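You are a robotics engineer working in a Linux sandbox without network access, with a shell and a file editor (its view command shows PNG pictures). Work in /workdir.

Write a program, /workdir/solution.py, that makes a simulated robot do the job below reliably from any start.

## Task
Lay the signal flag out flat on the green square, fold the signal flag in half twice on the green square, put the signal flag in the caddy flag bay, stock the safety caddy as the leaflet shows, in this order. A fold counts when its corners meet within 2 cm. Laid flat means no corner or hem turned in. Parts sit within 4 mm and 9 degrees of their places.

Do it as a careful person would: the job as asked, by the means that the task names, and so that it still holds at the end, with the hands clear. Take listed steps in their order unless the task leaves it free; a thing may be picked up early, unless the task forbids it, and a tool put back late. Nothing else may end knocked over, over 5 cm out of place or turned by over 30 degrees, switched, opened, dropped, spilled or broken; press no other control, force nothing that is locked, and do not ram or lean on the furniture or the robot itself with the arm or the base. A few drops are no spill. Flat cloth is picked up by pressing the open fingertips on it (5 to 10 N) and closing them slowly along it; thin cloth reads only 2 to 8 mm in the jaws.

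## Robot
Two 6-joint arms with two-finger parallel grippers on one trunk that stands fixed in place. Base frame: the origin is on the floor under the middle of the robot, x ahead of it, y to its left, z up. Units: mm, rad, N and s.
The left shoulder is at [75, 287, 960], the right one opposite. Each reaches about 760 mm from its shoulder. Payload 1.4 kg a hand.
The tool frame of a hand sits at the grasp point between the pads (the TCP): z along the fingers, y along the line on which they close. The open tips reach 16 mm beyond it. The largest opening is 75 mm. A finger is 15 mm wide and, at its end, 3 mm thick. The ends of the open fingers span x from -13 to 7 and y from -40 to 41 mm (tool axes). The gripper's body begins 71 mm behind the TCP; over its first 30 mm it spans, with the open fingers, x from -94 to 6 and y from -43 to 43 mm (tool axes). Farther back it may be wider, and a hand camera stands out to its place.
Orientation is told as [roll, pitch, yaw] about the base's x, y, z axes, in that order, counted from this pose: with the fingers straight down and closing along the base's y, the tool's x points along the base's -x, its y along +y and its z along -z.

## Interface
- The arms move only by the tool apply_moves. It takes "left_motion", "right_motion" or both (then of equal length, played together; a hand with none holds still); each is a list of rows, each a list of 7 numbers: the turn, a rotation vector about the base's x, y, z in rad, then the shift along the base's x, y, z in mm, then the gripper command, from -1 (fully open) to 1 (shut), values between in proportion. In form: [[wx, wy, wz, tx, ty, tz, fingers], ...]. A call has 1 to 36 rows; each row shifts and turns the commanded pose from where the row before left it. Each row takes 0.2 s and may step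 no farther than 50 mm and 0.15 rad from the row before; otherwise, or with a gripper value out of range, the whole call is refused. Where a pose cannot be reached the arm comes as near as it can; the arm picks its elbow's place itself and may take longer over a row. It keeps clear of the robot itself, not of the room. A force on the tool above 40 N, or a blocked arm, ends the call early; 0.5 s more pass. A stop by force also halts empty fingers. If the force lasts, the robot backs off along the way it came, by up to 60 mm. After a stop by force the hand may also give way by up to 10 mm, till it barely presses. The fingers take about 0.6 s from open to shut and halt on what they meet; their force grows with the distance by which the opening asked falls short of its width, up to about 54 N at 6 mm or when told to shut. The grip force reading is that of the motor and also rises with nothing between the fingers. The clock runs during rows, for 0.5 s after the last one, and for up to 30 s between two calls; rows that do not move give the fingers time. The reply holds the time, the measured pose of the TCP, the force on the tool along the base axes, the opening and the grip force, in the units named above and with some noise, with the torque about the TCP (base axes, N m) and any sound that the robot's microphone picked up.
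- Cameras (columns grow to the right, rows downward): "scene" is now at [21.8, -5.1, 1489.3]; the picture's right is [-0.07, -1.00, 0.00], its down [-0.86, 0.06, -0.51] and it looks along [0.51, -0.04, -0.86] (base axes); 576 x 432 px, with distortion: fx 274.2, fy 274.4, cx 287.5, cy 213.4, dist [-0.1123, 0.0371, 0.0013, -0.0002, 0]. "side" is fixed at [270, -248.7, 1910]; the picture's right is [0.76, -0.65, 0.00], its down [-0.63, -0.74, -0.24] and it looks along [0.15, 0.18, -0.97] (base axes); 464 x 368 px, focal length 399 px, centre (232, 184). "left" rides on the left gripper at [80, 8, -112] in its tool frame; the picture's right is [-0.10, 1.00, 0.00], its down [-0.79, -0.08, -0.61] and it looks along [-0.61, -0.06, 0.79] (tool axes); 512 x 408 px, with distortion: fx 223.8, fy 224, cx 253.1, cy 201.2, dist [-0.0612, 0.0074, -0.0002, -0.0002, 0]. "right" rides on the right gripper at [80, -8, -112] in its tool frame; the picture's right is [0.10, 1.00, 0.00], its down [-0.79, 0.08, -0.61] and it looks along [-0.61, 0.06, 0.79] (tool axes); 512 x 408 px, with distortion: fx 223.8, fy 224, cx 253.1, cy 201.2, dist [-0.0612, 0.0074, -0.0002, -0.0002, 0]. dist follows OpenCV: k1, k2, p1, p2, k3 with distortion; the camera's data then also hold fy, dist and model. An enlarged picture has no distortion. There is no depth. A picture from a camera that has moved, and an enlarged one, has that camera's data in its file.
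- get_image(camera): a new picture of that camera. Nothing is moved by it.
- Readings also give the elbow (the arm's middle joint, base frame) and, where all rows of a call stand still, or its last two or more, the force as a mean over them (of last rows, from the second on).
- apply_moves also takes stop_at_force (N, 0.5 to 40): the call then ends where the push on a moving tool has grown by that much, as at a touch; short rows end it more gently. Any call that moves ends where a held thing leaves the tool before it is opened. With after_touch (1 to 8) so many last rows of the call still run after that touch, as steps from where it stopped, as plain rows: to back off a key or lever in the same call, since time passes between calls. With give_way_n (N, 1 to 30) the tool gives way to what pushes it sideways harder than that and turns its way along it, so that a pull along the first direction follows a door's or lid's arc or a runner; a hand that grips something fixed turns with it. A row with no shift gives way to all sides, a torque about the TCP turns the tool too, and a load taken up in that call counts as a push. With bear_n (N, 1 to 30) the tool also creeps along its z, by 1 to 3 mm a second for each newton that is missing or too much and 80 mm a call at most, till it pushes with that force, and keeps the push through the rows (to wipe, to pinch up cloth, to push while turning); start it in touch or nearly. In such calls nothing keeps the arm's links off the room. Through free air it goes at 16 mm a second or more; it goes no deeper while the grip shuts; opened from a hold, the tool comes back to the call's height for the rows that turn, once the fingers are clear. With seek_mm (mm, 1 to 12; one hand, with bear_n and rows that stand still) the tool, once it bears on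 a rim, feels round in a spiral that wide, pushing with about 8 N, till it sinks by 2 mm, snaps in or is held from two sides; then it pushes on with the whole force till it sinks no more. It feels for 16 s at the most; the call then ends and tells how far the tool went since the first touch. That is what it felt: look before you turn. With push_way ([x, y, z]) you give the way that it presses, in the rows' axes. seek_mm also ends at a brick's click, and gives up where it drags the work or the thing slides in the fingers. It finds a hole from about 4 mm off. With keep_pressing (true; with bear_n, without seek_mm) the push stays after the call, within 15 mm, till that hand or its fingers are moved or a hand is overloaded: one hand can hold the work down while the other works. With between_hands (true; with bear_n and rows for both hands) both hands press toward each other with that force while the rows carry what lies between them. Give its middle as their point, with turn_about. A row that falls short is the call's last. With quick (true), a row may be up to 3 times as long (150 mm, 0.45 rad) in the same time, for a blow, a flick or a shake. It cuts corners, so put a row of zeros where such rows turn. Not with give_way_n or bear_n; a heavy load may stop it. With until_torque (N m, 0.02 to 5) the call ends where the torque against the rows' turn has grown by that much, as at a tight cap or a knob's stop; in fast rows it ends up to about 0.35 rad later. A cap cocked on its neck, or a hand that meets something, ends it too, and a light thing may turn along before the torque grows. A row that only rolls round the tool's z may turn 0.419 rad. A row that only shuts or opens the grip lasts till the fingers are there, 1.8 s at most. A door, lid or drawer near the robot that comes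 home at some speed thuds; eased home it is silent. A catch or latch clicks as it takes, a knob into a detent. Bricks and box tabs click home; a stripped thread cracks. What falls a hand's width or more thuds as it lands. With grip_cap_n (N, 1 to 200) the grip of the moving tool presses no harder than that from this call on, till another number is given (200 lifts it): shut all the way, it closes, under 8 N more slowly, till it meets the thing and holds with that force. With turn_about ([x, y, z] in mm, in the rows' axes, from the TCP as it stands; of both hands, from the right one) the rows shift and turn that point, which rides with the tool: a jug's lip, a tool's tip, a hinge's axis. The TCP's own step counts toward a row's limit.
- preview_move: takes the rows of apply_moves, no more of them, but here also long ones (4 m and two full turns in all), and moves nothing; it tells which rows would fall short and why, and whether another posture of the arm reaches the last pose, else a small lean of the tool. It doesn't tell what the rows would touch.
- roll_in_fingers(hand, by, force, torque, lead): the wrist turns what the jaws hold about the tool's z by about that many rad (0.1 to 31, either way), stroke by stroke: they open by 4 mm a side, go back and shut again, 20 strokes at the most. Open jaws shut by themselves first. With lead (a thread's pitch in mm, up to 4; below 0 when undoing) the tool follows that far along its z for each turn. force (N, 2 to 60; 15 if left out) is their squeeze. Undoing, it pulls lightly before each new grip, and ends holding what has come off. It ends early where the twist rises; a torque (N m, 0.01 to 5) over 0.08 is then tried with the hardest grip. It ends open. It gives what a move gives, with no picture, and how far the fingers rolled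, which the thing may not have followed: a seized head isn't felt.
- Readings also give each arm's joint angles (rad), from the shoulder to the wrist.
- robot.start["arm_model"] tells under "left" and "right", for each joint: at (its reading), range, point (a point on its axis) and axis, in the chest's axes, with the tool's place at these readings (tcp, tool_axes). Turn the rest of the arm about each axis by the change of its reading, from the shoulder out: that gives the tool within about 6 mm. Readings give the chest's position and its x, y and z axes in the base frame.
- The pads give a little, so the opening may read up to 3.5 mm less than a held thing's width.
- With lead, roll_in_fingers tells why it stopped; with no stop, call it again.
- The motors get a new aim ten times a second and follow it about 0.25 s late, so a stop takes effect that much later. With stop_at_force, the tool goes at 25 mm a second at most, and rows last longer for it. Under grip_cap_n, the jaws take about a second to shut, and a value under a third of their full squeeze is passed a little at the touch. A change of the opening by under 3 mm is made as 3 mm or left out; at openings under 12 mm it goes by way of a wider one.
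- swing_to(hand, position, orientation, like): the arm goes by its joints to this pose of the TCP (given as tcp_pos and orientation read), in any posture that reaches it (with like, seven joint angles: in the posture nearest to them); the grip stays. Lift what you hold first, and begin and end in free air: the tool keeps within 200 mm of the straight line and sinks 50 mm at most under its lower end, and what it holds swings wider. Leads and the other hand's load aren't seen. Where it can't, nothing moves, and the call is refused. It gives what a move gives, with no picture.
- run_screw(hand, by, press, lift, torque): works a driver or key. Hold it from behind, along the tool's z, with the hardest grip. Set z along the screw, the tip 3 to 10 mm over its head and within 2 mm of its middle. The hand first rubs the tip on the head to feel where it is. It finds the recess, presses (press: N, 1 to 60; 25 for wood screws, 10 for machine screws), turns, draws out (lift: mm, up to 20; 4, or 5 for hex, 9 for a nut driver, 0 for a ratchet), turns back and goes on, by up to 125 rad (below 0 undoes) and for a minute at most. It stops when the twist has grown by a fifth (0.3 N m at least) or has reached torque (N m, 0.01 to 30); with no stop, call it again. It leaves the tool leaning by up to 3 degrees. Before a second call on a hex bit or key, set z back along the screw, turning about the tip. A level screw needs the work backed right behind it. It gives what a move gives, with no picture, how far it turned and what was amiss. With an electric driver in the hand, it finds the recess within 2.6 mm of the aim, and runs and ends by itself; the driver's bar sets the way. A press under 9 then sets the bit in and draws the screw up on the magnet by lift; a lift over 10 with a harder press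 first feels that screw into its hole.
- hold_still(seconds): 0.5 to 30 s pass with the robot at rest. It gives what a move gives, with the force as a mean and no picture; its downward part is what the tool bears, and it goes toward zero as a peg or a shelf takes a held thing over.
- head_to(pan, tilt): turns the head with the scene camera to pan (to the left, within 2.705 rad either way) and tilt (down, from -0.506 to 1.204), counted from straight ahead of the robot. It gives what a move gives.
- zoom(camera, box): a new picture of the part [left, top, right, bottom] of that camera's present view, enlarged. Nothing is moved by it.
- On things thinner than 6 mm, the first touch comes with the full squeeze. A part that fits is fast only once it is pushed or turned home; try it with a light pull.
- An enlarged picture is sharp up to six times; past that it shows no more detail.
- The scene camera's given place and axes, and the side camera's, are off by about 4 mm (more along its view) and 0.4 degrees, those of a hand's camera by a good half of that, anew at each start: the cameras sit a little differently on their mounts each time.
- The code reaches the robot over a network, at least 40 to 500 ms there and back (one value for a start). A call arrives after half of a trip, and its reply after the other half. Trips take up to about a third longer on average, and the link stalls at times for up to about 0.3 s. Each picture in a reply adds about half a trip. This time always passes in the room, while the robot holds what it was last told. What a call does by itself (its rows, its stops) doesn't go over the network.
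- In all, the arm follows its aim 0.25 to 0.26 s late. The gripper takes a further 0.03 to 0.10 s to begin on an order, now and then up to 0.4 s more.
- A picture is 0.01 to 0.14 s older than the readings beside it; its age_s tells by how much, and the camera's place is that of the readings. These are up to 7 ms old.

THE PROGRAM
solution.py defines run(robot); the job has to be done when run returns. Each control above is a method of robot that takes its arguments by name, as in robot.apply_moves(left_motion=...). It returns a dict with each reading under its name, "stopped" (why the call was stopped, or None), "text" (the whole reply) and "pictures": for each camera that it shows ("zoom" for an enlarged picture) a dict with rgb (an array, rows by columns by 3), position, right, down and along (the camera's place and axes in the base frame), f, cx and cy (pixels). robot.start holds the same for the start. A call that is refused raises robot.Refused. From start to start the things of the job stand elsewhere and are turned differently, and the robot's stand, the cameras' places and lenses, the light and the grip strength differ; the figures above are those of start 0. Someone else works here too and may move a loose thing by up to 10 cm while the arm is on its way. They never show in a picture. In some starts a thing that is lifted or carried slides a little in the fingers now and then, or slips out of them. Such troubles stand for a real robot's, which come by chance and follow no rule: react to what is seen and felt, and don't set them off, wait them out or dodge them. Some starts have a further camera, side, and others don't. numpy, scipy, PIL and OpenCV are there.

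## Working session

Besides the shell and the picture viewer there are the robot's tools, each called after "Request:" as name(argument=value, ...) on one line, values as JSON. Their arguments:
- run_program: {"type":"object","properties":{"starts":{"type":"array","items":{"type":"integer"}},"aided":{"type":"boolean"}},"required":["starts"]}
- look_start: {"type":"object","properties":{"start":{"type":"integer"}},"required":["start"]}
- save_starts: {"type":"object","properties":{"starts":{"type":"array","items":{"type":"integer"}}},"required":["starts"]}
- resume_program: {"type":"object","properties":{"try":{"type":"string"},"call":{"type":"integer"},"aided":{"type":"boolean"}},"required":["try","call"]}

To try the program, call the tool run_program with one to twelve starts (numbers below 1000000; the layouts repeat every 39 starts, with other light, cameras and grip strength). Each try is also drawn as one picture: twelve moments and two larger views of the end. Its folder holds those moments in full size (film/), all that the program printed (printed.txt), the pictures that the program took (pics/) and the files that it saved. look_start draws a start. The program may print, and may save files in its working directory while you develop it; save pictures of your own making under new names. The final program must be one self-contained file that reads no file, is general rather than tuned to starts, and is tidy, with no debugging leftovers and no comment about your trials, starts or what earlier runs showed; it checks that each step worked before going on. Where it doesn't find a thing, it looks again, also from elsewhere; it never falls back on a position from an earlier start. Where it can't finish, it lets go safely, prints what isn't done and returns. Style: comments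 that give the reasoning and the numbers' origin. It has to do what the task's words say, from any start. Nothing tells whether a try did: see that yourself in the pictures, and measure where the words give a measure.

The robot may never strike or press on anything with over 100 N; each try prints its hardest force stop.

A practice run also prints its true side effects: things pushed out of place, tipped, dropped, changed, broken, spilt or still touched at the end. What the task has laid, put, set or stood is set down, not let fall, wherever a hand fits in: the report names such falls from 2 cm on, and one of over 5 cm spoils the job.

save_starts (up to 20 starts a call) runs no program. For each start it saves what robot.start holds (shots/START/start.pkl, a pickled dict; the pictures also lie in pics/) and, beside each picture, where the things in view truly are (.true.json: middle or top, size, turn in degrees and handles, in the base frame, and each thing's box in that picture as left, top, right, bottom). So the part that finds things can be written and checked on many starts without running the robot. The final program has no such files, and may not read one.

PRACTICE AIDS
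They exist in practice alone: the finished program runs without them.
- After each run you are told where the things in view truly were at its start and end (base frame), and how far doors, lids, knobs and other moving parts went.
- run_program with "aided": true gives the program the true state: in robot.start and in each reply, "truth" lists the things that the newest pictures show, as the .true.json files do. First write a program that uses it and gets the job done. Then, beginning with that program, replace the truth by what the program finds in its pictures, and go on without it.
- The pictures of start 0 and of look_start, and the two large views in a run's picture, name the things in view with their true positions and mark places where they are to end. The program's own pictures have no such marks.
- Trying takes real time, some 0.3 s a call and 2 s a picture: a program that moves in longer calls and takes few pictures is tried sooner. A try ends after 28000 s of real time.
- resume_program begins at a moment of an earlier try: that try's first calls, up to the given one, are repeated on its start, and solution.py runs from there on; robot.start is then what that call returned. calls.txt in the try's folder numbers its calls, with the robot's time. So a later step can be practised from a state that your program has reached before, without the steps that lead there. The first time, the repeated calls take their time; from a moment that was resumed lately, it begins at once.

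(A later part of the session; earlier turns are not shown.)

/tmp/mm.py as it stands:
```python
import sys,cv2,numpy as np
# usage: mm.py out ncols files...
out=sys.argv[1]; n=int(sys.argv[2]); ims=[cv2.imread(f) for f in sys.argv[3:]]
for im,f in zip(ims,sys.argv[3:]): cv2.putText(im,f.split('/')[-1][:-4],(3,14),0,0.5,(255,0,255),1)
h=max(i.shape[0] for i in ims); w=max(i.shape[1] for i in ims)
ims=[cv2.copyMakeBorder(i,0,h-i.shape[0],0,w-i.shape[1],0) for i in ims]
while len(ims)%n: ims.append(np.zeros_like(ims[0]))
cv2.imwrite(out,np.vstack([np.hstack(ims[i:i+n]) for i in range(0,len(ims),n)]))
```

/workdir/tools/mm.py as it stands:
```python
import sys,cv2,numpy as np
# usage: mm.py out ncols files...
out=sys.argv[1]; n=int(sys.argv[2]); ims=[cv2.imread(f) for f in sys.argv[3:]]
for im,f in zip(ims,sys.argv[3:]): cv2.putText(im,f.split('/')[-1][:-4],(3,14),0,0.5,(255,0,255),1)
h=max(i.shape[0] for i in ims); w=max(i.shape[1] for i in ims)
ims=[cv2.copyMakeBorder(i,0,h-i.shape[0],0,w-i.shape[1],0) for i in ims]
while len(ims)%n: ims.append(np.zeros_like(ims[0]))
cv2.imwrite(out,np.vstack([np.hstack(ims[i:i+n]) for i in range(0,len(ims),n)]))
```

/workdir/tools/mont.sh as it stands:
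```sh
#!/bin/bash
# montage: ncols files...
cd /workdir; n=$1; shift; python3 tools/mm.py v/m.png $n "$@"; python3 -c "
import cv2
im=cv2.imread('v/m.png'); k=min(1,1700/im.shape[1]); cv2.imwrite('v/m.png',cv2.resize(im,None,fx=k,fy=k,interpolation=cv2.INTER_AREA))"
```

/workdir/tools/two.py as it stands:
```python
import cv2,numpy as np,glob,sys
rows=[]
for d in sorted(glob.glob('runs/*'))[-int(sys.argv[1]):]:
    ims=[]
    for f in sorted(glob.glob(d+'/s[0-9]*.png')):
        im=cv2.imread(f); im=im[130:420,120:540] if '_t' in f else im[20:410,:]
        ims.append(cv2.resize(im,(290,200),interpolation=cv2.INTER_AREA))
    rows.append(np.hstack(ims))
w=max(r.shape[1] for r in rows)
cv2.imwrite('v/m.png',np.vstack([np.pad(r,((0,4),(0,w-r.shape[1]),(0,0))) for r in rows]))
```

```bash
cd /workdir; for s in 0 1 2 3 4 5 6 7 8 9 10 11; do echo "== $s"; grep -e VARIANT -e ' push' -e STOPPED -e FAILED runs/117_start$s/log.txt | cut -c12-120| sed 's/ open.*//'; done; tools/mont.sh 4 $(for s in 0 1 2 3 4 5 6 7 8 9 10 11; do ls runs/117_start$s/s*spread.png | tail -1; done)
```

```text
== 0
RIANT skew 0 pre 290 K 35 wide 0
  push70 464,321,17 270,351,0 428,111,44 468,40,4 top 50
  push30 425,321,15 270,359,0 388,118,50 427,43,8 top 54
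  push10 405,320,14 266,362,-1 368,114,53 405,40,7 top 53
  push-8 386,320,16 261,358,-17 347,118,54 389,39,8 top 54
== 1
RIANT skew -12 pre 290 K 35 wide 6
 push70 467,334,1 288,418,0 379,133,25 398,57,24 top 40
 push30 424,330,0 298,415,0 345,129,38 360,47,7 top 62
 push10 404,330,0 299,416,0 337,125,37 341,47,7 top 63
  push-8 386,331,0 291,415,0 322,121,36 323,48,7 top 63
== 2
RIANT skew -23 pre 290 K 35 wide 0
 push70 450,94,0 279,227,0 297,-76,6 335,-165,2 top 32
 push30 411,93,0 258,225,0 259,-79,8 295,-166,2 top 32
  push10 391,93,0 243,222,0 238,-81,8 275,-167,2 top 32
  push-8 373,93,0 216,220,1 206,-83,14 256,-167,2 top 32
== 3
RIANT skew 0 pre 235 K 35 wide 6
 push70 363,269,0 182,293,-57 303,55,17 374,-19,0 top 33
 push30 323,268,0 176,294,-60 295,56,22 333,-20,0 top 54
  push10 303,268,0 181,295,-81 277,57,26 314,-21,0 top 53
  push-8 283,268,0 178,291,-105 259,59,29 296,-21,0 top 52
== 4
RIANT skew -12 pre 235 K 35 wide 0
 push70 409,285,2 177,368,-17 281,90,1 349,-4,20 top 20
 push30 366,283,0 176,373,-52 236,92,1 309,-6,16 top 20
  push10 346,283,0 174,357,-177 165,59,-240 289,-6,16 top 16
== 5
RIANT skew -23 pre 235 K 35 wide 6
 push70 537,179,0 309,313,0 383,18,1 430,-68,0 top 23
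 push30 498,179,0 312,309,2 355,9,9 389,-69,0 top 51
 push10 478,178,0 314,309,7 334,7,15 369,-69,0 top 59
  push-8 460,178,0 275,310,-144 254,37,-256 351,-68,0 top 13
== 6
RIANT skew 0 pre 290 K 60 wide 0
 push70 415,226,0 225,255,0 382,4,39 420,-77,0 top 39
 push30 376,225,0 213,250,-24 351,-2,38 380,-77,8 top 44
 push10 356,224,0 228,245,-60 335,-1,31 359,-76,8 top 41
  push-8 338,224,0 233,248,-80 309,2,34 340,-78,0 top 39
== 7
RIANT skew -12 pre 290 K 60 wide 6
 push70 495,140,0 334,218,0 408,-73,22 456,-154,0 top 32
 push30 456,139,0 340,214,0 387,-83,22 416,-155,0 top 41
 push10 437,138,0 335,213,0 362,-86,33 396,-155,0 top 39
  push-8 418,138,0 325,211,9 336,-89,21 379,-155,0 top 40
== 8
RIANT skew -23 pre 290 K 60 wide 0
 push70 493,296,1 312,423,0 341,124,24 386,35,0 top 40
 push30 456,296,2 323,418,0 312,117,27 347,34,0 top 50
  push10 436,295,0 322,413,0 295,113,25 327,34,1 top 57
  push-8 419,296,0 315,408,0 271,111,28 309,35,1 top 61
== 9
RIANT skew 0 pre 235 K 60 wide 6
 push70 417,321,0 230,335,-62 363,107,19 414,19,0 top 30
 push30 377,321,0 226,334,-71 336,108,48 373,18,0 top 48
 push10 357,321,0 235,313,-127 309,110,49 353,19,0 top 49
  push-8 338,321,0 229,297,-247 197,29,-232 335,19,0 top 17
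== 10
RIANT skew -12 pre 235 K 60 wide 0
 push70 462,228,0 230,316,0 339,32,1 390,-63,0 top 22
 push30 423,228,0 230,309,-49 300,33,2 351,-63,0 top 21
  push10 403,228,0 229,308,-152 215,14,-224 331,-63,0 top 21
== 11
RIANT skew -23 pre 235 K 60 wide 6
 push70 444,191,0 206,320,0 276,24,1 329,-70,0 top 23
 push30 404,191,0 209,315,4 252,15,11 291,-65,11 top 31
 push10 384,191,0 211,314,7 233,12,16 271,-63,12 top 36
  push-8 366,191,0 171,314,-146 212,29,-243 252,-63,11 top 19
```

View /workdir/v/m.png

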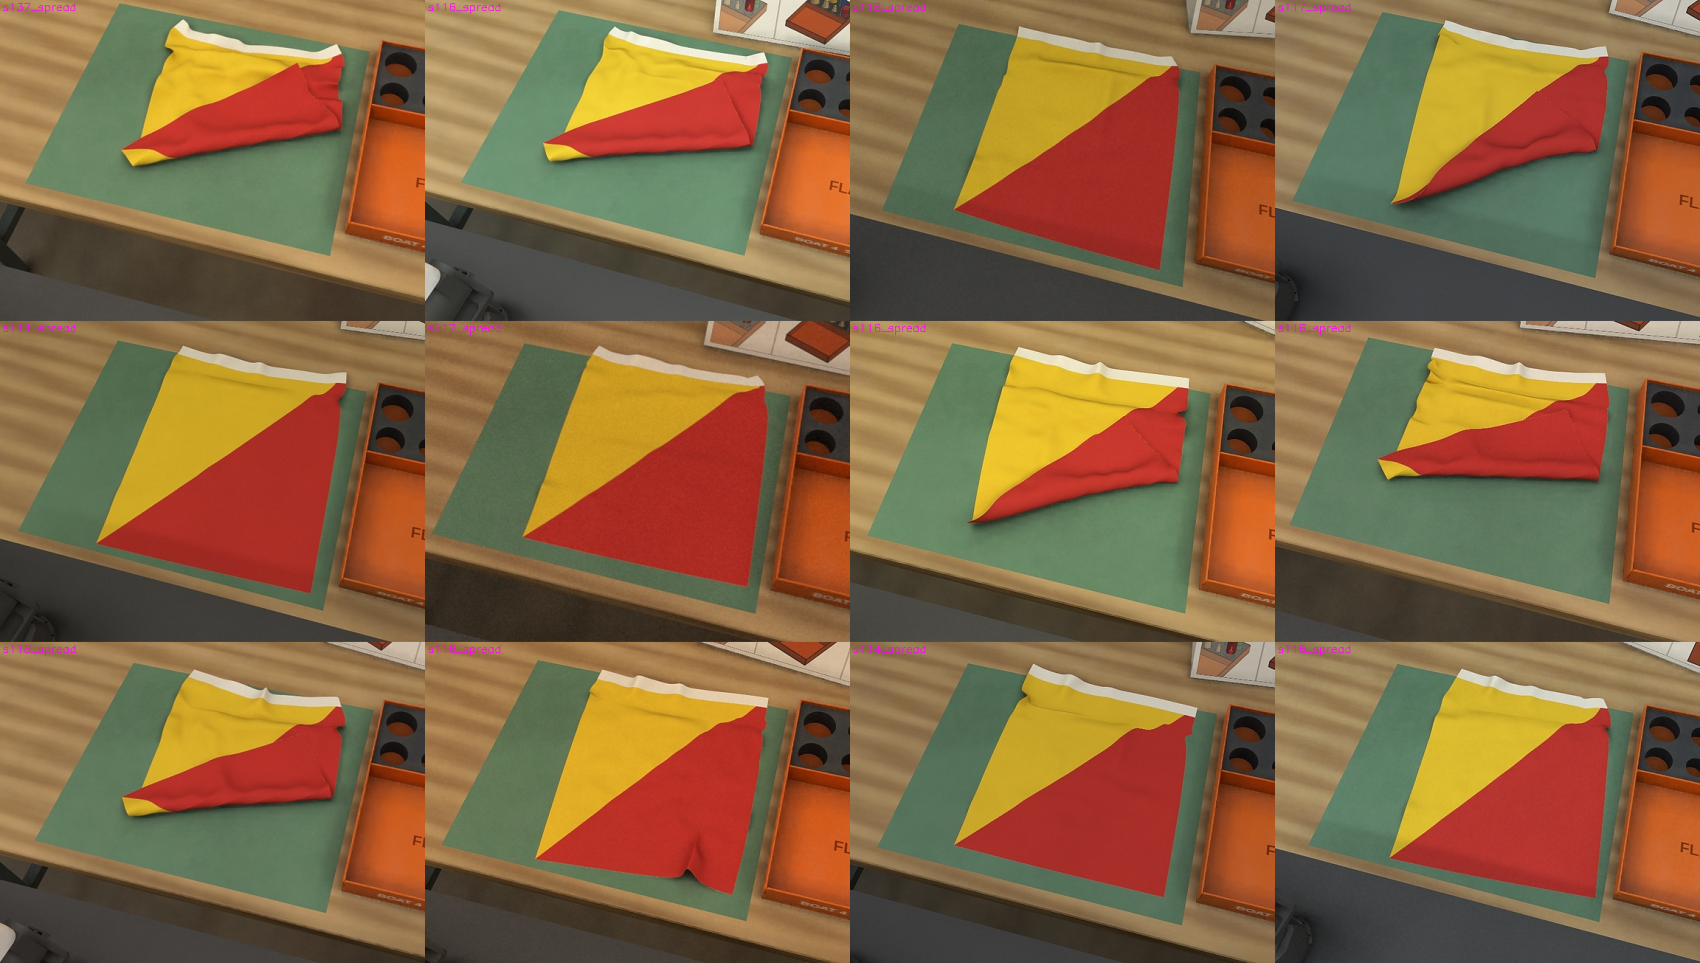

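```bash
cd /workdir; wc -l src/*.py dev/devhead.py dev/two.py dev/e104.py; cat tools/b.sh; cat src/00_head.py src/50_cloth.py
```

```text
   40 src/00_head.py
  280 src/10_geometry.py
  319 src/20_arm.py
  170 src/30_bench.py
  120 src/40_flag.py
  340 src/50_cloth.py
  112 dev/devhead.py
   21 dev/two.py
   22 dev/e104.py
 1424 total
#!/bin/bash
# build a development solution: modules + the given experiment
cd /workdir; cat src/[0-8]*.py dev/devhead.py dev/two.py "$@" > solution.py; python3 -m py_compile solution.py
"""Flatten and fold the signal flag, stow it, and stock the safety caddy."""
import copy
import math

import cv2
import numpy as np
from scipy import ndimage
from scipy.optimize import least_squares
from scipy.spatial.transform import Rotation

# ---------------------------------------------------------------------------
# The things of the job. Lengths are in mm and were measured in enlarged
# pictures. Where the things stand is always found anew.
# ---------------------------------------------------------------------------
TABLE = 740.0                    # height of the bench top
SQUARE = (360.0, 440.0)          # green square: depth, width
BENCH_FRONT, BENCH_LEFT = -190.0, 570.0   # the bench's edges, from the middle of the square
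FLAG = (305.0, 381.0)            # along the hoist, and from hoist to fly
BAND = 22.0                      # width of the white band at the hoist
# The caddy's own x points from the flag bay to the foam, its y to the left.
CADDY = (320.0, 234.0)
RIM, FOAM, FLOOR = 40.0, 34.0, 4.0   # heights over the bench
BAY_MIDDLE, BAY = (-63.0, 0.0), (184.0, 224.0)
HOLES = {                        # x, y, radius; who goes where is the leaflet's "from above"
    "signal horn": (122.2, 80.0, 24.5),
    "flashlight": (122.2, 18.0, 18.5),
    "spare plug tube": (122.2, -36.1, 14.5),
    "shear pin tube": (122.2, -86.1, 12.5),
    "large bung": (63.2, 83.0, 21.5),
    "medium bung": (63.2, 24.0, 16.5),
    "small bung": (63.2, -26.1, 11.5),
    "patch tub": (63.2, -82.1, 20.0),
}
UP = np.array([0.0, 0.0, 1.0])


class Failed(Exception):
    """A step did not work and cannot be mended."""


# ---------------------------------------------------------------------------
# Handling the flag
# ---------------------------------------------------------------------------
NEAREST_TIP = 260.0      # nearer than this, a spun hand's camera meets the robot's own deck
HOLDS_CLOTH = 0.7        # empty jaws read 0.0; two layers about 1.8
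STILL = np.zeros(3)


def pressing(force):
    return {"bear_n": force, "push_way": [0, 0, -1]}


def lower(hands, opening, heights):
    """Bring fingertips over their spots, {arm: (xy, axes)}, and down by stages. Each stage
    steers out what the joints' friction left of the one before."""
    for arm, (xy, R) in hands.items():
        arm.travel(tcp_for(at_height(xy, 60), R), R, opening)
    follow({arm: [(tcp_for(at_height(xy, heights[0] + 10), R), R)] for arm, (xy, R) in hands.items()},
           step=25, rest=2)
    for height in heights:
        ease({arm: at_height(xy, height) - arm.tip for arm, (xy, _) in hands.items()}, 3)


def press(hands, opening, force):
    lower(hands, opening, (10, -2))
    ease(dict.fromkeys(hands, STILL), 3, **pressing(force))
    LOG("down", *[x for a, (xy, R) in hands.items() for x in (a.tip - at_height(xy, 0), a.force)])


def unload(arms):
    """Rise off the bench. Pressing has moved the command, so it is taken up anew in free air."""
    ease(dict.fromkeys(arms, 22 * UP), 5)
    for arm in arms:
        arm.resume_from_reading()


def pinch(hands, opening, force):
    """Gather the cloth between pressing fingertips into a ridge, grip it and lift it a little.
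    The ridge stands up in the last 19 mm; shutting these at once keeps it from slipping out."""
    for harder in (0, 2, 4):
        press(hands, opening, force + harder)
        ease(dict.fromkeys(hands, STILL), round((opening - 19) / 4), opening=19, rest=2,
             **pressing(force + harder))
        ease(dict.fromkeys(hands, STILL), 1, opening=0, rest=0)
        unload(hands)
        LOG("pinched", *[a.gap for a in hands])
        hands = {arm: spot for arm, spot in hands.items() if arm.gap < HOLDS_CLOTH}
        if not hands:
            return
    raise Failed("the flag could not be pinched up")


def carry(ways, step=8.0):
    """Take held cloth along {arm: [(fingertip place, axes), ...]} and check that it came along."""
    follow({arm: [arm.leaned(tcp_for(tip, R), R, slack=0.08) for tip, R in way] for arm, way in ways.items()},
           step=step)
    LOG("carried", *[x for a in ways for x in (a.tip, a.gap)])
    return all(arm.gap >= HOLDS_CLOTH for arm in ways)


def glide(ways, force):
    """Slide pressing fingertips along {arm: [(xy, axes), ...]}, a place a row."""
    plans = {}
    for arm, way in ways.items():
        z = (arm.aimed[0] + arm.aimed[1] @ TIP_IN_TOOL)[2]
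        poses = [arm.calibration.reading(*arm.leaned(tcp_for(np.r_[xy, z], R), R, slack=0.14)) for xy, R in way]
        plans[arm] = poses, [arm.opening] * len(poses)
    why = play(plans, **pressing(force))
    LOG("glided", *[x for arm, way in ways.items() for x in (arm.tip - at_height(way[-1][0], 0), arm.force)])
    return why


class Tow:
    """The flag dragged from one pose to another, on an arc, by one pressing fingertip.

    The bench's friction acts as at a radius r round the middle of the cloth's weight. On an arc of
    radius R it has no moment about a point r * r / R outside the middle, so the cloth does not
    twist under a fingertip there. A lead along the way keeps it trailing straight."""

    def __init__(self, flag, start, goal, lead=50.0):
        self.flag, self.start, self.angle = flag, start, wrap(goal[2] - start[2])
        self.chord = placed(goal, flag.middle) - placed(start, flag.middle)
        way = heading(self.chord) - self.angle / 2 - start[2]
        offset = flag.radius ** 2 * 2 * math.sin(self.angle / 2) / max(length(self.chord), 1.0)
        self.contact = flag.middle + lead * toward(way) - offset * toward(way + math.pi / 2)
        self.run = 8 * length(self.tip(0.125) - self.tip(0))

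    def pose(self, share):
        yaw, turns = self.start[2] + share * self.angle, self.angle / (2 * math.pi)
        run = share * length(self.chord) * np.sinc(share * turns) / np.sinc(turns)
        middle = (placed(self.start, self.flag.middle)
                  + run * toward(heading(self.chord) + (share - 1) * self.angle / 2))
        return np.r_[middle - placed(np.array([0, 0, yaw]), self.flag.middle), yaw]

    def tip(self, share):
        return placed(self.pose(share), self.contact)


class FlagWork:
    """Flattens, folds and stows the flag. The left hand works alone unless said otherwise."""

    def __init__(self, bench):
        self.bench, self.left, self.right = bench, bench.left, bench.right

    def on_square(self, x, y, yaw=0.0):
        return np.r_[placed(self.bench.square, (x, y)), self.bench.square[2] + yaw]

    def views(self):
        """Wide pictures of the flag's side of the bench, each from another turn of the head."""
        self.bench.park(self.left)
        self.bench.park(self.right)
        for pan, tilt in ((0.25, 1.0), (-0.1, 1.0), (0.6, 0.9)):
            self.bench.face(pan, tilt)
            yield self.bench.overview()

    def look(self):
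        for wide in self.views():
            rough = spot_flag(wide, self.on_square(-260, -340)[:2], self.on_square(480, 620)[:2])
            if rough is not None:
                view = self.bench.close_up(at_height(placed(rough, box_corners(FLAG, 30)), 0))
                flag = Spread(view, rough)
                DEV_spread(self.bench, view, flag)
                if flag.seen:
                    return flag
        raise Failed("the flag was not found")

    def look_folded(self):
        corners = placed(self.bench.square, box_corners(SQUARE, 8))
        for _ in self.views():
            view = self.bench.close_up(at_height(corners, 0))
            folded = Folded(view, corners.min(0), corners.max(0))
            DEV_folded(self.bench, view, folded)
            if folded.seen:
                return folded
        raise Failed("the folded flag was not found")

    # ----- towing -----------------------------------------------------------
    def trespass(self, tow):
        """By how many mm in all a tow breaks its bounds: the fingertip on the cloth, clear of the
        flap's roll and in easy reach; the cloth on the bench, clear of caddy and leaflet."""
        flag, (x, y) = tow.flag, tow.contact
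        excess = [abs(x) - 125, y - HOIST + 30, HOIST - y - flag.reach(np.clip(x, -130, 130)) + 45]
        hull = box_corners(FLAG)
        hull[2:, 1] = HOIST - flag.reach(-130), HOIST - flag.reach(130)
        for share in (0.25, 0.5, 0.75):
            x, y = local(self.bench.square, placed(tow.pose(share), hull)).T
            excess += [BENCH_FRONT - 70 - x.min(), x.max() - 340, -222 - y.min(), y.max() - BENCH_LEFT]
        for share in (0, 0.5, 1):
            tip = tow.tip(share)
            excess += [NEAREST_TIP - tip[0], length(tip - ARM_BASE["left"][:2]) - 570]
        return np.maximum(excess, 0).sum()

    def next_tow(self, flag, goals):
        """The shortest tow to one of the goals, or else the first of two by way of another pose."""
        def cost(*tows):
            return sum(100 + tow.run + 20 * self.trespass(tow) for tow in tows)

        direct = min((Tow(flag, flag.pose, goal) for goal in goals), key=cost)
        if self.trespass(direct) == 0:
            return direct
        goal, ticks = direct.pose(1), np.r_[-180:181:45.0, -20, 20]
        stops = [np.r_[(flag.pose[:2] + goal[:2]) / 2 + (x, y), flag.pose[2] + share * direct.angle]
                 for x in ticks for y in ticks for share in (0, 0.5, 1)]
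        plans = [(direct,)] + [(Tow(flag, flag.pose, stop), Tow(flag, stop, goal)) for stop in stops]
        return min(plans, key=lambda tows: cost(*tows))[0]

    def tow(self, tow):
        arm = self.left
        shares = np.linspace(0, 1, math.ceil(max(tow.run / 3.5, abs(tow.angle) / 0.05)) + 1)
        tips = [tow.tip(share) for share in shares]
        yaw = np.mean([arm.azimuth(tip) for tip in tips]) - tow.angle / 2
        axes = [tool_axes(yaw + share * tow.angle) for share in shares]
        LOG("tow", tow.contact, tips[0], tips[-1], tow.pose(1) * [1, 1, 57.3], self.trespass(tow))
        first = arm.leaned(tcp_for(at_height(tips[0], 0), axes[0]), axes[0], slack=0.14)[1]
        press({arm: (tips[0], first)}, 0, 3)
        glide({arm: list(zip(tips, axes))[1:]}, 3)
        unload([arm])

    def bring(self, flag, goals, within_mm, within_degrees):
        """Tow the flag until it lies at one of the goals."""
        for _ in range(6):
            if any(length(goal[:2] - flag.pose[:2]) < within_mm
                   and abs(wrap(goal[2] - flag.pose[2])) < math.radians(within_degrees) for goal in goals):
                return flag
            self.tow(self.next_tow(flag, goals))
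            flag = self.look()
        raise Failed("the flag could not be drawn into place")

    # ----- laying it flat ---------------------------------------------------
    def stroke(self, flag, x, height, opening=0):
        """Brush over the flap's roll toward the fly without pressing. The roll follows the
        fingertip a little way, which draws the flap back."""
        arm, fold = self.left, HOIST - flag.reach(x)
        start, end = placed(flag.pose, [(x, fold + 55), (x, fold - 70)])
        R = arm.level_axes([start, end], heading(end - start) + (math.pi / 2 if opening else 0))
        lower({arm: (placed(flag.pose, (x, fold + 75)), R)}, opening, (height + 6,))
        for share in (0, 0.3, 0.65, 1):
            arm.shift(at_height(start + share * (end - start), height) - arm.tip, step=6)
        arm.shift(50 * UP, step=25)
        DEV_truth(self.bench, "stroke %d %d" % (x, height))

    def narrow_flap(self, flag):
        """With the fly toward the robot, stroke the flap back to a strip along the fly."""
        x = max(20.0, 470 - self.bench.square[0])      # leaves room for the strokes
        goals = [self.on_square(x + dx, y, -math.pi / 2) for dx in (0, 30, 60) for y in range(40, 321, 20)]
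        history = []
        for round_ in range(8):
            flag = self.bring(flag, goals, 40, 12)
            history.append(np.mean([flag.reach(x) for x in range(-130, 131, 20)]))
            stuck = len(history) > 2 and history[-1] < history[-3] + 4
            if flag.shortfall < 85 or (stuck and flag.shortfall < 105):
                break
            for x, height, opening in DEV_strokes(flag, round_):
                self.stroke(flag, x, height, opening)
            flag = self.look()
        return flag

    def drop_flap(self, flag, farther):
        """Push the strip over the bench's front edge, where it falls open, and draw the flag back.
        The fingertips stay down meanwhile, so that the flag cannot slide off."""
        arm = self.left
        depth, y = flag.shortfall, local(self.bench.square, flag.pose[:2])[1]
        # The strip falls once the fold stands out by 10 mm more than the strip is deep.
        overhang = depth + 10 + farther
        ready = self.on_square(BENCH_FRONT + HOIST - depth - 30, y, -math.pi / 2)
        tow = Tow(flag, flag.pose, ready, lead=25)
        if abs(tow.contact[0]) > 100:
            flag = self.bring(flag, [ready + (90, 0, 0)], 25, 4)
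            tow = Tow(flag, flag.pose, ready, lead=25)
        self.tow(tow)
        flag = self.look()
        DEV_mark(self, "edge")
        # 120 mm from the hoist, the fingertips lead the flag on its way back.
        start, back = placed(flag.pose, (0, HOIST - 120)), toward(self.bench.square[2])
        fold = local(self.bench.square, placed(flag.pose, (0, depth - HOIST)))[0]
        push = fold - BENCH_FRONT + overhang
        opening = DEV_drop_opening()
        R = arm.level_axes([start], self.bench.square[2] + math.pi / 2)
        press({arm: (start, R)}, opening, 4)
        for a, b in ((0, -push), (-push, depth + overhang + 45 - push)):
            runs = np.linspace(a, b, math.ceil(abs(b - a) / 3.5) + 1)[1:]
            self.glide([start + run * back for run in runs], [R] * len(runs), 4)
            ease({arm: STILL}, 4, **pressing(4))
            DEV_truth(self.bench, "slid")
        unload([arm])

    def lay_flat(self):
        flag = self.look()
        for farther in (0, 15, 30, 30):
            if not flag.flat:
                flag = self.narrow_flap(flag)
                DEV_mark(self, "strip")
                self.drop_flap(flag, farther)
                flag = self.look()
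                DEV_mark(self, "dropped")
            if flag.flat:
                # A little near and to the right, where both hands reach it best.
                flag = self.bring(flag, [self.on_square(-8, -5)], 11, 3)
            if flag.flat:
                return flag
        raise Failed("the flag would not lie flat")

    # ----- folding ----------------------------------------------------------
    def fold_lengthwise(self, flag):
        """Both hands pinch the long middle line at its ends and lift it, so that the halves hang
        side by side. Drawn toward the robot as they sink, these lie down one on the other."""
        yaw, fly = flag.pose[2], HOIST - flag.reach(0) + 18
        spots = {self.left: placed(flag.pose, (0, HOIST - 18)),
                 self.right: placed(flag.pose, (np.mean(flag.sides(fly)), fly))}
        hands = {arm: (xy, arm.level_axes([xy], yaw)) for arm, xy in spots.items()}
        LOG("spots", *spots.values())
        pinch(hands, 56, 7)
        DEV_truth(self.bench, "pinched")
        # Forward, height, and how far the fingers lean (share of 32 degrees) to lay the crease over.
        way = np.array([(0, 80, 0), (40, 135, 0.3), (90, 140, 0.7), (30, 112, 1), (-15, 80, 1),
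                        (-55, 45, 1), (-90, 10, 1)])
        way[1:, 0] += max(0, 325 - min(xy[0] for xy in spots.values()) + 90) * np.minimum(way[1:, 2] / 0.7, 1)
        axis = np.r_[toward(yaw - math.pi / 2), 0] * math.radians(32)
        held = carry({arm: [(at_height(xy + forward * toward(yaw), height), turn(lean * axis) @ R)
                            for forward, height, lean in way] for arm, (xy, R) in hands.items()})
        ease(dict.fromkeys(hands, STILL), 4, opening=30)
        ease(dict.fromkeys(hands, np.r_[-20 * toward(yaw), 60]), 6)
        return held

    def fold_across(self, strip):
        """The strip is lifted by its middle and laid down doubled in the same way."""
        arm, yaw = self.left, strip.pose[2]
        y = strip.span(1, 0, width=100).mean() + DEV_bias()
        near, far = strip.span(0, y, width=60)
        R = tool_axes(yaw)
        # Only beside the crease does a pinch raise both layers. The ridge runs right across and
        # stays standing, so it can be taken again in its middle, from where the strip hangs square.
        start, middle = placed(strip.pose, [(near + 15, y), ((near + far) / 2 - 3, y)])
        LOG("spots", start, middle)
        pinch({arm: (start, R)}, 72, 6)
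        carry({arm: [(at_height(start, 32), R)]})
        ease({arm: STILL}, 6, opening=72)
        DEV_truth(self.bench, "ridge")
        arm.go(tcp_for(at_height(middle, 32), R), R, step=8)
        arm.shift(at_height(middle, 8) - arm.tip, step=6, rest=1)
        ease({arm: STILL}, 8, opening=19, rest=0)
        ease({arm: STILL}, 1, opening=0, rest=0)
        DEV_truth(self.bench, "regrip")
        # A long shallow drag draws the under half out straight. It ends where the right hand
        # can reach the fold, with room for a finger between fold and caddy.
        x, square = max(-95, 300 - self.bench.square[0]), tool_axes(self.bench.square[2])
        held = carry({arm: [(at_height(middle, 180), R)]}, step=10)
        DEV_truth(self.bench, "hang")
        carry({arm: [(at_height(self.on_square(x, y), 190), square) for y in (100, 200)]}, step=20)
        way = [(160, 160), (100, 140), (20, 115), (-60, 80), (-110, 50), (-140, 20)]
        held &= carry({arm: [(at_height(self.on_square(x, y), height), square) for y, height in way]}, step=10)
        ease({arm: STILL}, 4, opening=30)
        ease({arm: np.array([0, -10, 70])}, 6)
        return held

    def stow(self, packet):
        """The right hand takes all four layers at the last fold: one finger pins them while the
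        other sweeps the fold up against it. The packet then trails over the wall into the bay."""
        arm, opening, bite = self.right, 56, DEV_bite()
        x = packet.span(0, 0, width=100).mean()
        left = toward(packet.pose[2] + math.pi / 2)
        pin = placed(packet.pose, (x, packet.span(1, x)[0] + bite))
        spot = pin - left * (opening / 2 + 1.5)
        R = arm.level_axes([spot, pin], heading(left))
        lower({arm: (spot, R)}, opening, (25, 12, 0))
        ease({arm: STILL}, 3, **pressing(6))
        ease({arm: np.r_[left * (opening - 19) / 2, 0]}, 10, opening=19, rest=2, **pressing(6))
        ease({arm: np.r_[left * 7, 0]}, 1, opening=0, rest=0)
        unload([arm])
        DEV_truth(self.bench, "nose")
        # Along the bay's middle line, from its left wall: y and height.
        way = [(150, 58), (112, 62), (40, 55), (-20, 40), (-60, 20)]
        caddy, upright = self.bench.caddy, tool_axes(self.bench.caddy[2])
        held = carry({arm: [(at_height(pin - 10 * left, 45), R)]
                      + [(at_height(placed(caddy, (BAY_MIDDLE[0], y)), height), upright) for y, height in way]})
        ease({arm: STILL}, 4, opening=22)
        ease({arm: 70 * UP}, 7)
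        return held
```

```bash
cd /workdir; cat dev/devhead.py dev/two.py dev/e104.py
```

```text
import pickle, time, os
np.set_printoptions(precision=2,suppress=True,linewidth=190)
T0=time.time()
_log=open('log.txt','w')
class Counted:
    def __init__(s,robot,n=0): s.r=robot; s.n=n; s.start=robot.start; s.Refused=robot.Refused; s.last=None; s.truth={}; s.trace=open('trace.txt','w'); global ROBOT; ROBOT=s
    def __getattr__(s,k):
        f=getattr(s.r,k)
        def call(**a):
            s.n+=1; r=f(**a); s.last=r
            for t in r.get('truth',[]) or []: s.truth[t['name']]=t
            if 'clock' in r:
                for h in ('left','right'):
                    if h+'_motion' in a or a.get('hand')==h: print(s.n,r['clock'],h,len(a.get(h+'_motion',[])),{x:y for x,y in a.items() if 'motion' not in x},r[h+'_tcp_pos'],r[h+'_orientation'],r[h+'_wrist_force'],r[h+'_ft_torque'],r[h+'_finger_gap'],r[h+'_grip_force'],r['stopped'],[l for l in r['text'].split('\n') if 'sound' in l or 'hear' in l or 'short' in l],file=s.trace,flush=True)
            return r
        return call
ROBOT=None
def LOG(*a): print('%4.0f #%d'%(time.time()-T0,ROBOT.n if ROBOT else 0),*[round(float(x),2) if isinstance(x,(float,np.floating)) else x for x in a],file=_log,flush=True)
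def _flat(o):
    if isinstance(o,(list,tuple)): return type(o)(_flat(x) for x in o)
    if isinstance(o,dict): return {k:_flat(v) for k,v in o.items()}
    if isinstance(o,Counted): return {'__robot__':1}
    if type(o).__name__ in globals() and hasattr(o,'__dict__'): return {'__cls__':type(o).__name__,'d':_flat(vars(o))}
    return o
def _unflat(o):
    if isinstance(o,(list,tuple)): return type(o)(_unflat(x) for x in o)
    if isinstance(o,dict):
        if '__robot__' in o: return ROBOT
        if '__cls__' in o:
            x=object.__new__(globals()[o['__cls__']]); vars(x).update(_unflat(o['d'])); return x
        return {k:_unflat(v) for k,v in o.items()}
    return o
def mark(b,tag=''):
    pickle.dump(_flat(b),open('state_%d.pkl'%ROBOT.n,'wb')); LOG('MARK',tag)
def restore(robot,run,n):
    Counted(robot,n); return _unflat(pickle.load(open('/workdir/runs/%s/state_%d.pkl'%(run,n),'rb')))
def snap(b,pts,tag):
    v=b.close_up(pts); cv2.imwrite('s%03d_%s.png'%(ROBOT.n,tag),v.rgb[:,:,::-1]); t=ROBOT.truth.get('signal flag')
    if t: LOG('snap',tag,str(t['own_corners']).replace('.0','').replace(' ',''),t['top_z'],t['lies_open'])
    return v
def snap_sq(b,tag): return snap(b,np.vstack([at_height(placed(b.square,box_corners(SQUARE,40)),h) for h in (0,120)]),tag)
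def snap_at(b,p,tag,r=70): return snap(b,np.array(p)+r*np.array([[1,1,0],[-1,-1,0],[1,-1,0],[-1,1,0]]),tag)
def snap_hand(b,arm,tag):
    v=b.enlarge(arm.side,arm.lens.at(*arm.camera_pose(*arm.pose)),arm.pose[0]+np.array([[-45,-75,-10],[-45,75,-10],[30,0,20]])@(arm.pose[1]@FINGERS_DOWN).T); cv2.imwrite('s%03d_%s.png'%(ROBOT.n,tag),v.rgb[:,:,::-1])
def snap_side(b,p,tag,r=120):
    v=b.enlarge('side',View(ROBOT.r.get_image(camera='side')['pictures']['side']),np.array(p)+r*np.array([[1,1,0],[-1,-1,0],[1,-1,0],[-1,1,0]])); ROBOT.n+=1; cv2.imwrite('s%03d_%s.png'%(ROBOT.n,tag),v.rgb[:,:,::-1])
def world(b,p):
    "true base-frame point -> the program's frame"
    t=ROBOT.truth['green square']['top']
    return placed(b.square,np.array(p,float)[...,:2]-t[:2])
def start_up(robot):
    b=Bench(Counted(robot)); L,R=b.left,b.right
    b.park(L); b.park(R); b.survey()
    G=lambda x,y:placed(b.square,(x,y))
    b.calibrate(L,[(G(-60,-100),230,0),(G(30,-220),200,0),(G(-150,-200),150,.6),(G(-150,130),160,-.7),(G(60,-150),130,-.3),(G(-40,-330),150,0),(G(-100,0),220,0)])
    b.park(L); C=lambda x,y:placed(b.caddy,(x,y))
    b.calibrate(R,[(C(-60,-60),260,0),(C(40,-100),220,.6),(C(-100,0),160,-.6),(C(60,30),170,0),(C(-60,200),170,0),(C(-140,120),150,.5),(C(20,0),130,0)])
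    b.park(R)
    return b
import json,glob
def start_number(robot):
    t={x['name']:x for x in robot.start.get('truth',[])}
    if 'signal flag' not in t: return 0
    c=np.array(t['signal flag']['own_corners'])
    def d(s):
        j=json.load(open('/workdir/shots/%d/pics/000_scene.true.json'%s)); j=j if isinstance(j,list) else j['things']
        return length(np.array([x for x in j if x['name']=='signal flag'][0]['own_corners'])-c)
    return min(range(39),key=d)
V={}
def _keep(view,tag):
    cv2.imwrite('s%03d_%s.png'%(ROBOT.n,tag),view.rgb[:,:,::-1]); d={k:x for k,x in vars(view).items() if k not in ('rgb','classes','smooth')}
    pickle.dump((d,dict(ROBOT.truth)),open('s%03d_%s.pkl'%(ROBOT.n,tag),'wb'))
def _tc(b):
    t=ROBOT.truth.get('signal flag')
    if not t or 'green square' not in ROBOT.truth: return None,None
    c=np.array(t['own_corners'],float); c[:,:2]=world(b,c); return c,t
def _gaps(c): return {n:int(round(length(c[i]-c[j]))) for n,i,j in (('AD',0,3),('BC',1,2),('AB',0,1),('DC',3,2),('AC',0,2),('BD',1,3))}
def _show(c,t): return ' '.join('%d,%d,%d'%(*p[:2],p[2]-740) for p in np.round(c))+' top %d open %.2f'%(t['top_z']-740,t['lies_open'])
def DEV_spread(b,view,f):
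    _keep(view,'spread'); c,t=_tc(b); e=''
    if t:
        u=unit(c[3,:2]-c[0,:2]); e=(f.pose-np.r_[(c[0,:2]+c[3,:2])/2+HOIST*np.array([u[1],-u[0]]),heading(u)])*[1,1,57.3]; e='err %s | %s'%(np.round(e,1),_show(c,t))
    LOG('SPREAD',np.round(f.pose*[1,1,57.3]),'reach',[int(f.reach(x)) for x in (-130,-50,20,90,130)],'flat' if f.flat else '',e)
def DEV_folded(b,view,f):
    _keep(view,'folded'); c,t=_tc(b)
    LOG('FOLDED',*((np.round(f.pose*[1,1,57.3]),np.round(f.size)) if f.seen else ()),*((_show(c,t),_gaps(c)) if t else ()))
def DEV_truth(b,tag):
    if not ROBOT.truth: return
    v=b.close_up(at_height(placed(b.square,[[-260,-230],[-260,420],[260,420],[260,-230]]),0)); _keep(v,tag.split()[0]); c,t=_tc(b)
    u=unit(c[3,:2]-c[0,:2]); w=np.array([u[1],-u[0]]); LOG('  ',tag,_show(c,t),'Bw %d Cw %d'%((c[1,:2]-c[0,:2])@w,(c[2,:2]-c[0,:2])@w))
def DEV_mark(o,tag): mark(o.bench,tag)
def DEV_strokes(f,k): return V['strokes'](f,k)
def DEV_drop_opening(): return V['drop']
def DEV_bias(): return V['bias']
def DEV_bite(): return V['bite']
def start_up(robot):
    b=Bench(Counted(robot)); L,R=b.left,b.right
    b.park(L); b.park(R); b.survey()
    G=lambda x,y:placed(b.square,(x,y))
    b.calibrate(L,[(G(30,-220),200,0),(G(-40,-330),150,0),(G(60,-150),130,-.3),(G(-60,-100),230,0),(G(-110,-200),150,.6),(G(-110,130),160,-.7),(G(-100,0),220,0),(G(-60,300),170,-1.2),(G(0,250),150,.9)])
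    b.park(L); C=lambda x,y:placed(b.caddy,(x,y))
    b.calibrate(R,[(C(-60,-60),260,0),(C(40,-100),220,.6),(C(-100,0),170,-.6),(C(60,30),170,0),(C(-60,200),170,0),(C(-120,120),150,.5),(C(20,0),130,0)])
    b.park(R)
    return b
def cloth_all(b,stage=0):
    w=FlagWork(b)
    try:
        if stage<1: flag=w.lay_flat(); mark(b,'flat')
        if stage<2: w.fold_lengthwise(flag if stage<1 else w.look()); strip=w.look_folded(); mark(b,'one')
        if stage<3: w.fold_across(strip if stage<2 else w.look_folded()); packet=w.look_folded(); mark(b,'two')
        w.stow(packet if stage<3 else w.look_folded()); b.park(b.right); b.overview(); v=b.close_up(at_height(placed(b.caddy,box_corners(CADDY,20)),20)); _keep(v,'bay'); c,t=_tc(b); LOG('BAY',_show(c,t),_gaps(c)); mark(b,'stowed')
    except Failed as e: LOG('FAILED',e)
class Pair:
    "two pressing fingertips that move the flag"
    def __init__(s,w,pose,contacts,yaws,force=4,opening=0):
        s.w,s.pose,s.contacts,s.force=w,np.array(pose),{a:np.array(c,float) for a,c in contacts.items()},force
        s.yaws={a:yaws[a]-pose[2] for a in contacts}
        press({a:(xy,a.leaned(tcp_for(at_height(xy,0),R),R,slack=.14)[1]) for a,(xy,R) in s.at(s.pose).items()},opening,force)
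    def at(s,pose,wide=0):
        a,b=s.contacts.values(); d=unit(a-b)
        return {arm:(placed(pose,c+k*wide*d/2),tool_axes(pose[2]+s.yaws[arm])) for (arm,c),k in zip(s.contacts.items(),(1,-1))}
    def ok(s,pose):
        for a,(xy,R) in s.at(pose).items():
            p,Q=a.leaned(tcp_for(at_height(xy,0),R),R,slack=.14)
            if -Q[2,2]<math.cos(math.radians(42)) or a.slack(p,Q)<.14: return False
        return True
    def to(s,pose,wide=0,step=3.5):
        pose=np.array(pose); n=math.ceil(max(length(s.at(pose)[a][0]-s.at(s.pose)[a][0]) for a in s.contacts)/step+.01)
        rows=[s.at(s.pose+(pose-s.pose)*k/n,wide*min(1,k/8)) for k in range(1,n+1)]
        if wide: s.contacts={a:local(pose,xy) for a,(xy,_) in rows[-1].items()}
        s.pose=pose; return glide({a:[r[a] for r in rows] for a in s.contacts},s.force)
    def wait(s,n=4): ease(dict.fromkeys(s.contacts,STILL),n,**pressing(s.force))
    def off(s): unload(list(s.contacts))
def run(robot):
    n=start_number(robot); b=start_up(robot); LOG('start',n); mark(b,'ready'); w=FlagWork(b); L,R=b.left,b.right
    skew=(0,-12,-23)[n%3]; pre=(290,235)[n//3%2]; K=(35,60)[n//6%2]; wide=(0,6)[n%2]
    LOG('VARIANT skew',skew,'pre',pre,'K',K,'wide',wide)
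    yaw=math.radians(-90+skew); Y=-40
    def pose_for(own,x,yaw):   # own point at x from the square's middle
        return w.on_square(x-placed(np.array([0,0,yaw]),own)[0],Y,yaw)
    try:
        flag=w.look()
        flag=w.bring(flag,[pose_for((0,HOIST-pre),BENCH_FRONT,yaw)],25,8); mark(b,'edge')
        P=Pair(w,flag.pose,{L:(-125,HOIST-K),R:(125,HOIST-K)},{L:-.5,R:.7}); DEV_truth(b,'down')
        C=(62,HOIST-103)
        for more in (70,30,10,-8):
            P.to(pose_for(C,BENCH_FRONT+more,yaw),wide=wide if more==70 else 0); P.wait(); DEV_truth(b,'push%d'%more)
            if more<=30 and ROBOT.truth['signal flag']['own_corners'][2][2]<560: break
        mark(b,'hung'); P.wait(8)
        for x in (-200,-110,-30,20):
            goal=w.on_square(x,Y,-math.pi/2)
            while not P.ok(goal): goal[0]-=10
            if goal[0]>P.pose[0]+5: P.to(goal); DEV_truth(b,'pull%d'%(goal[0]-b.square[0]))
        P.off(); flag=w.look(); mark(b,'dropped')
    except Failed as e: LOG('FAILED',e)
```

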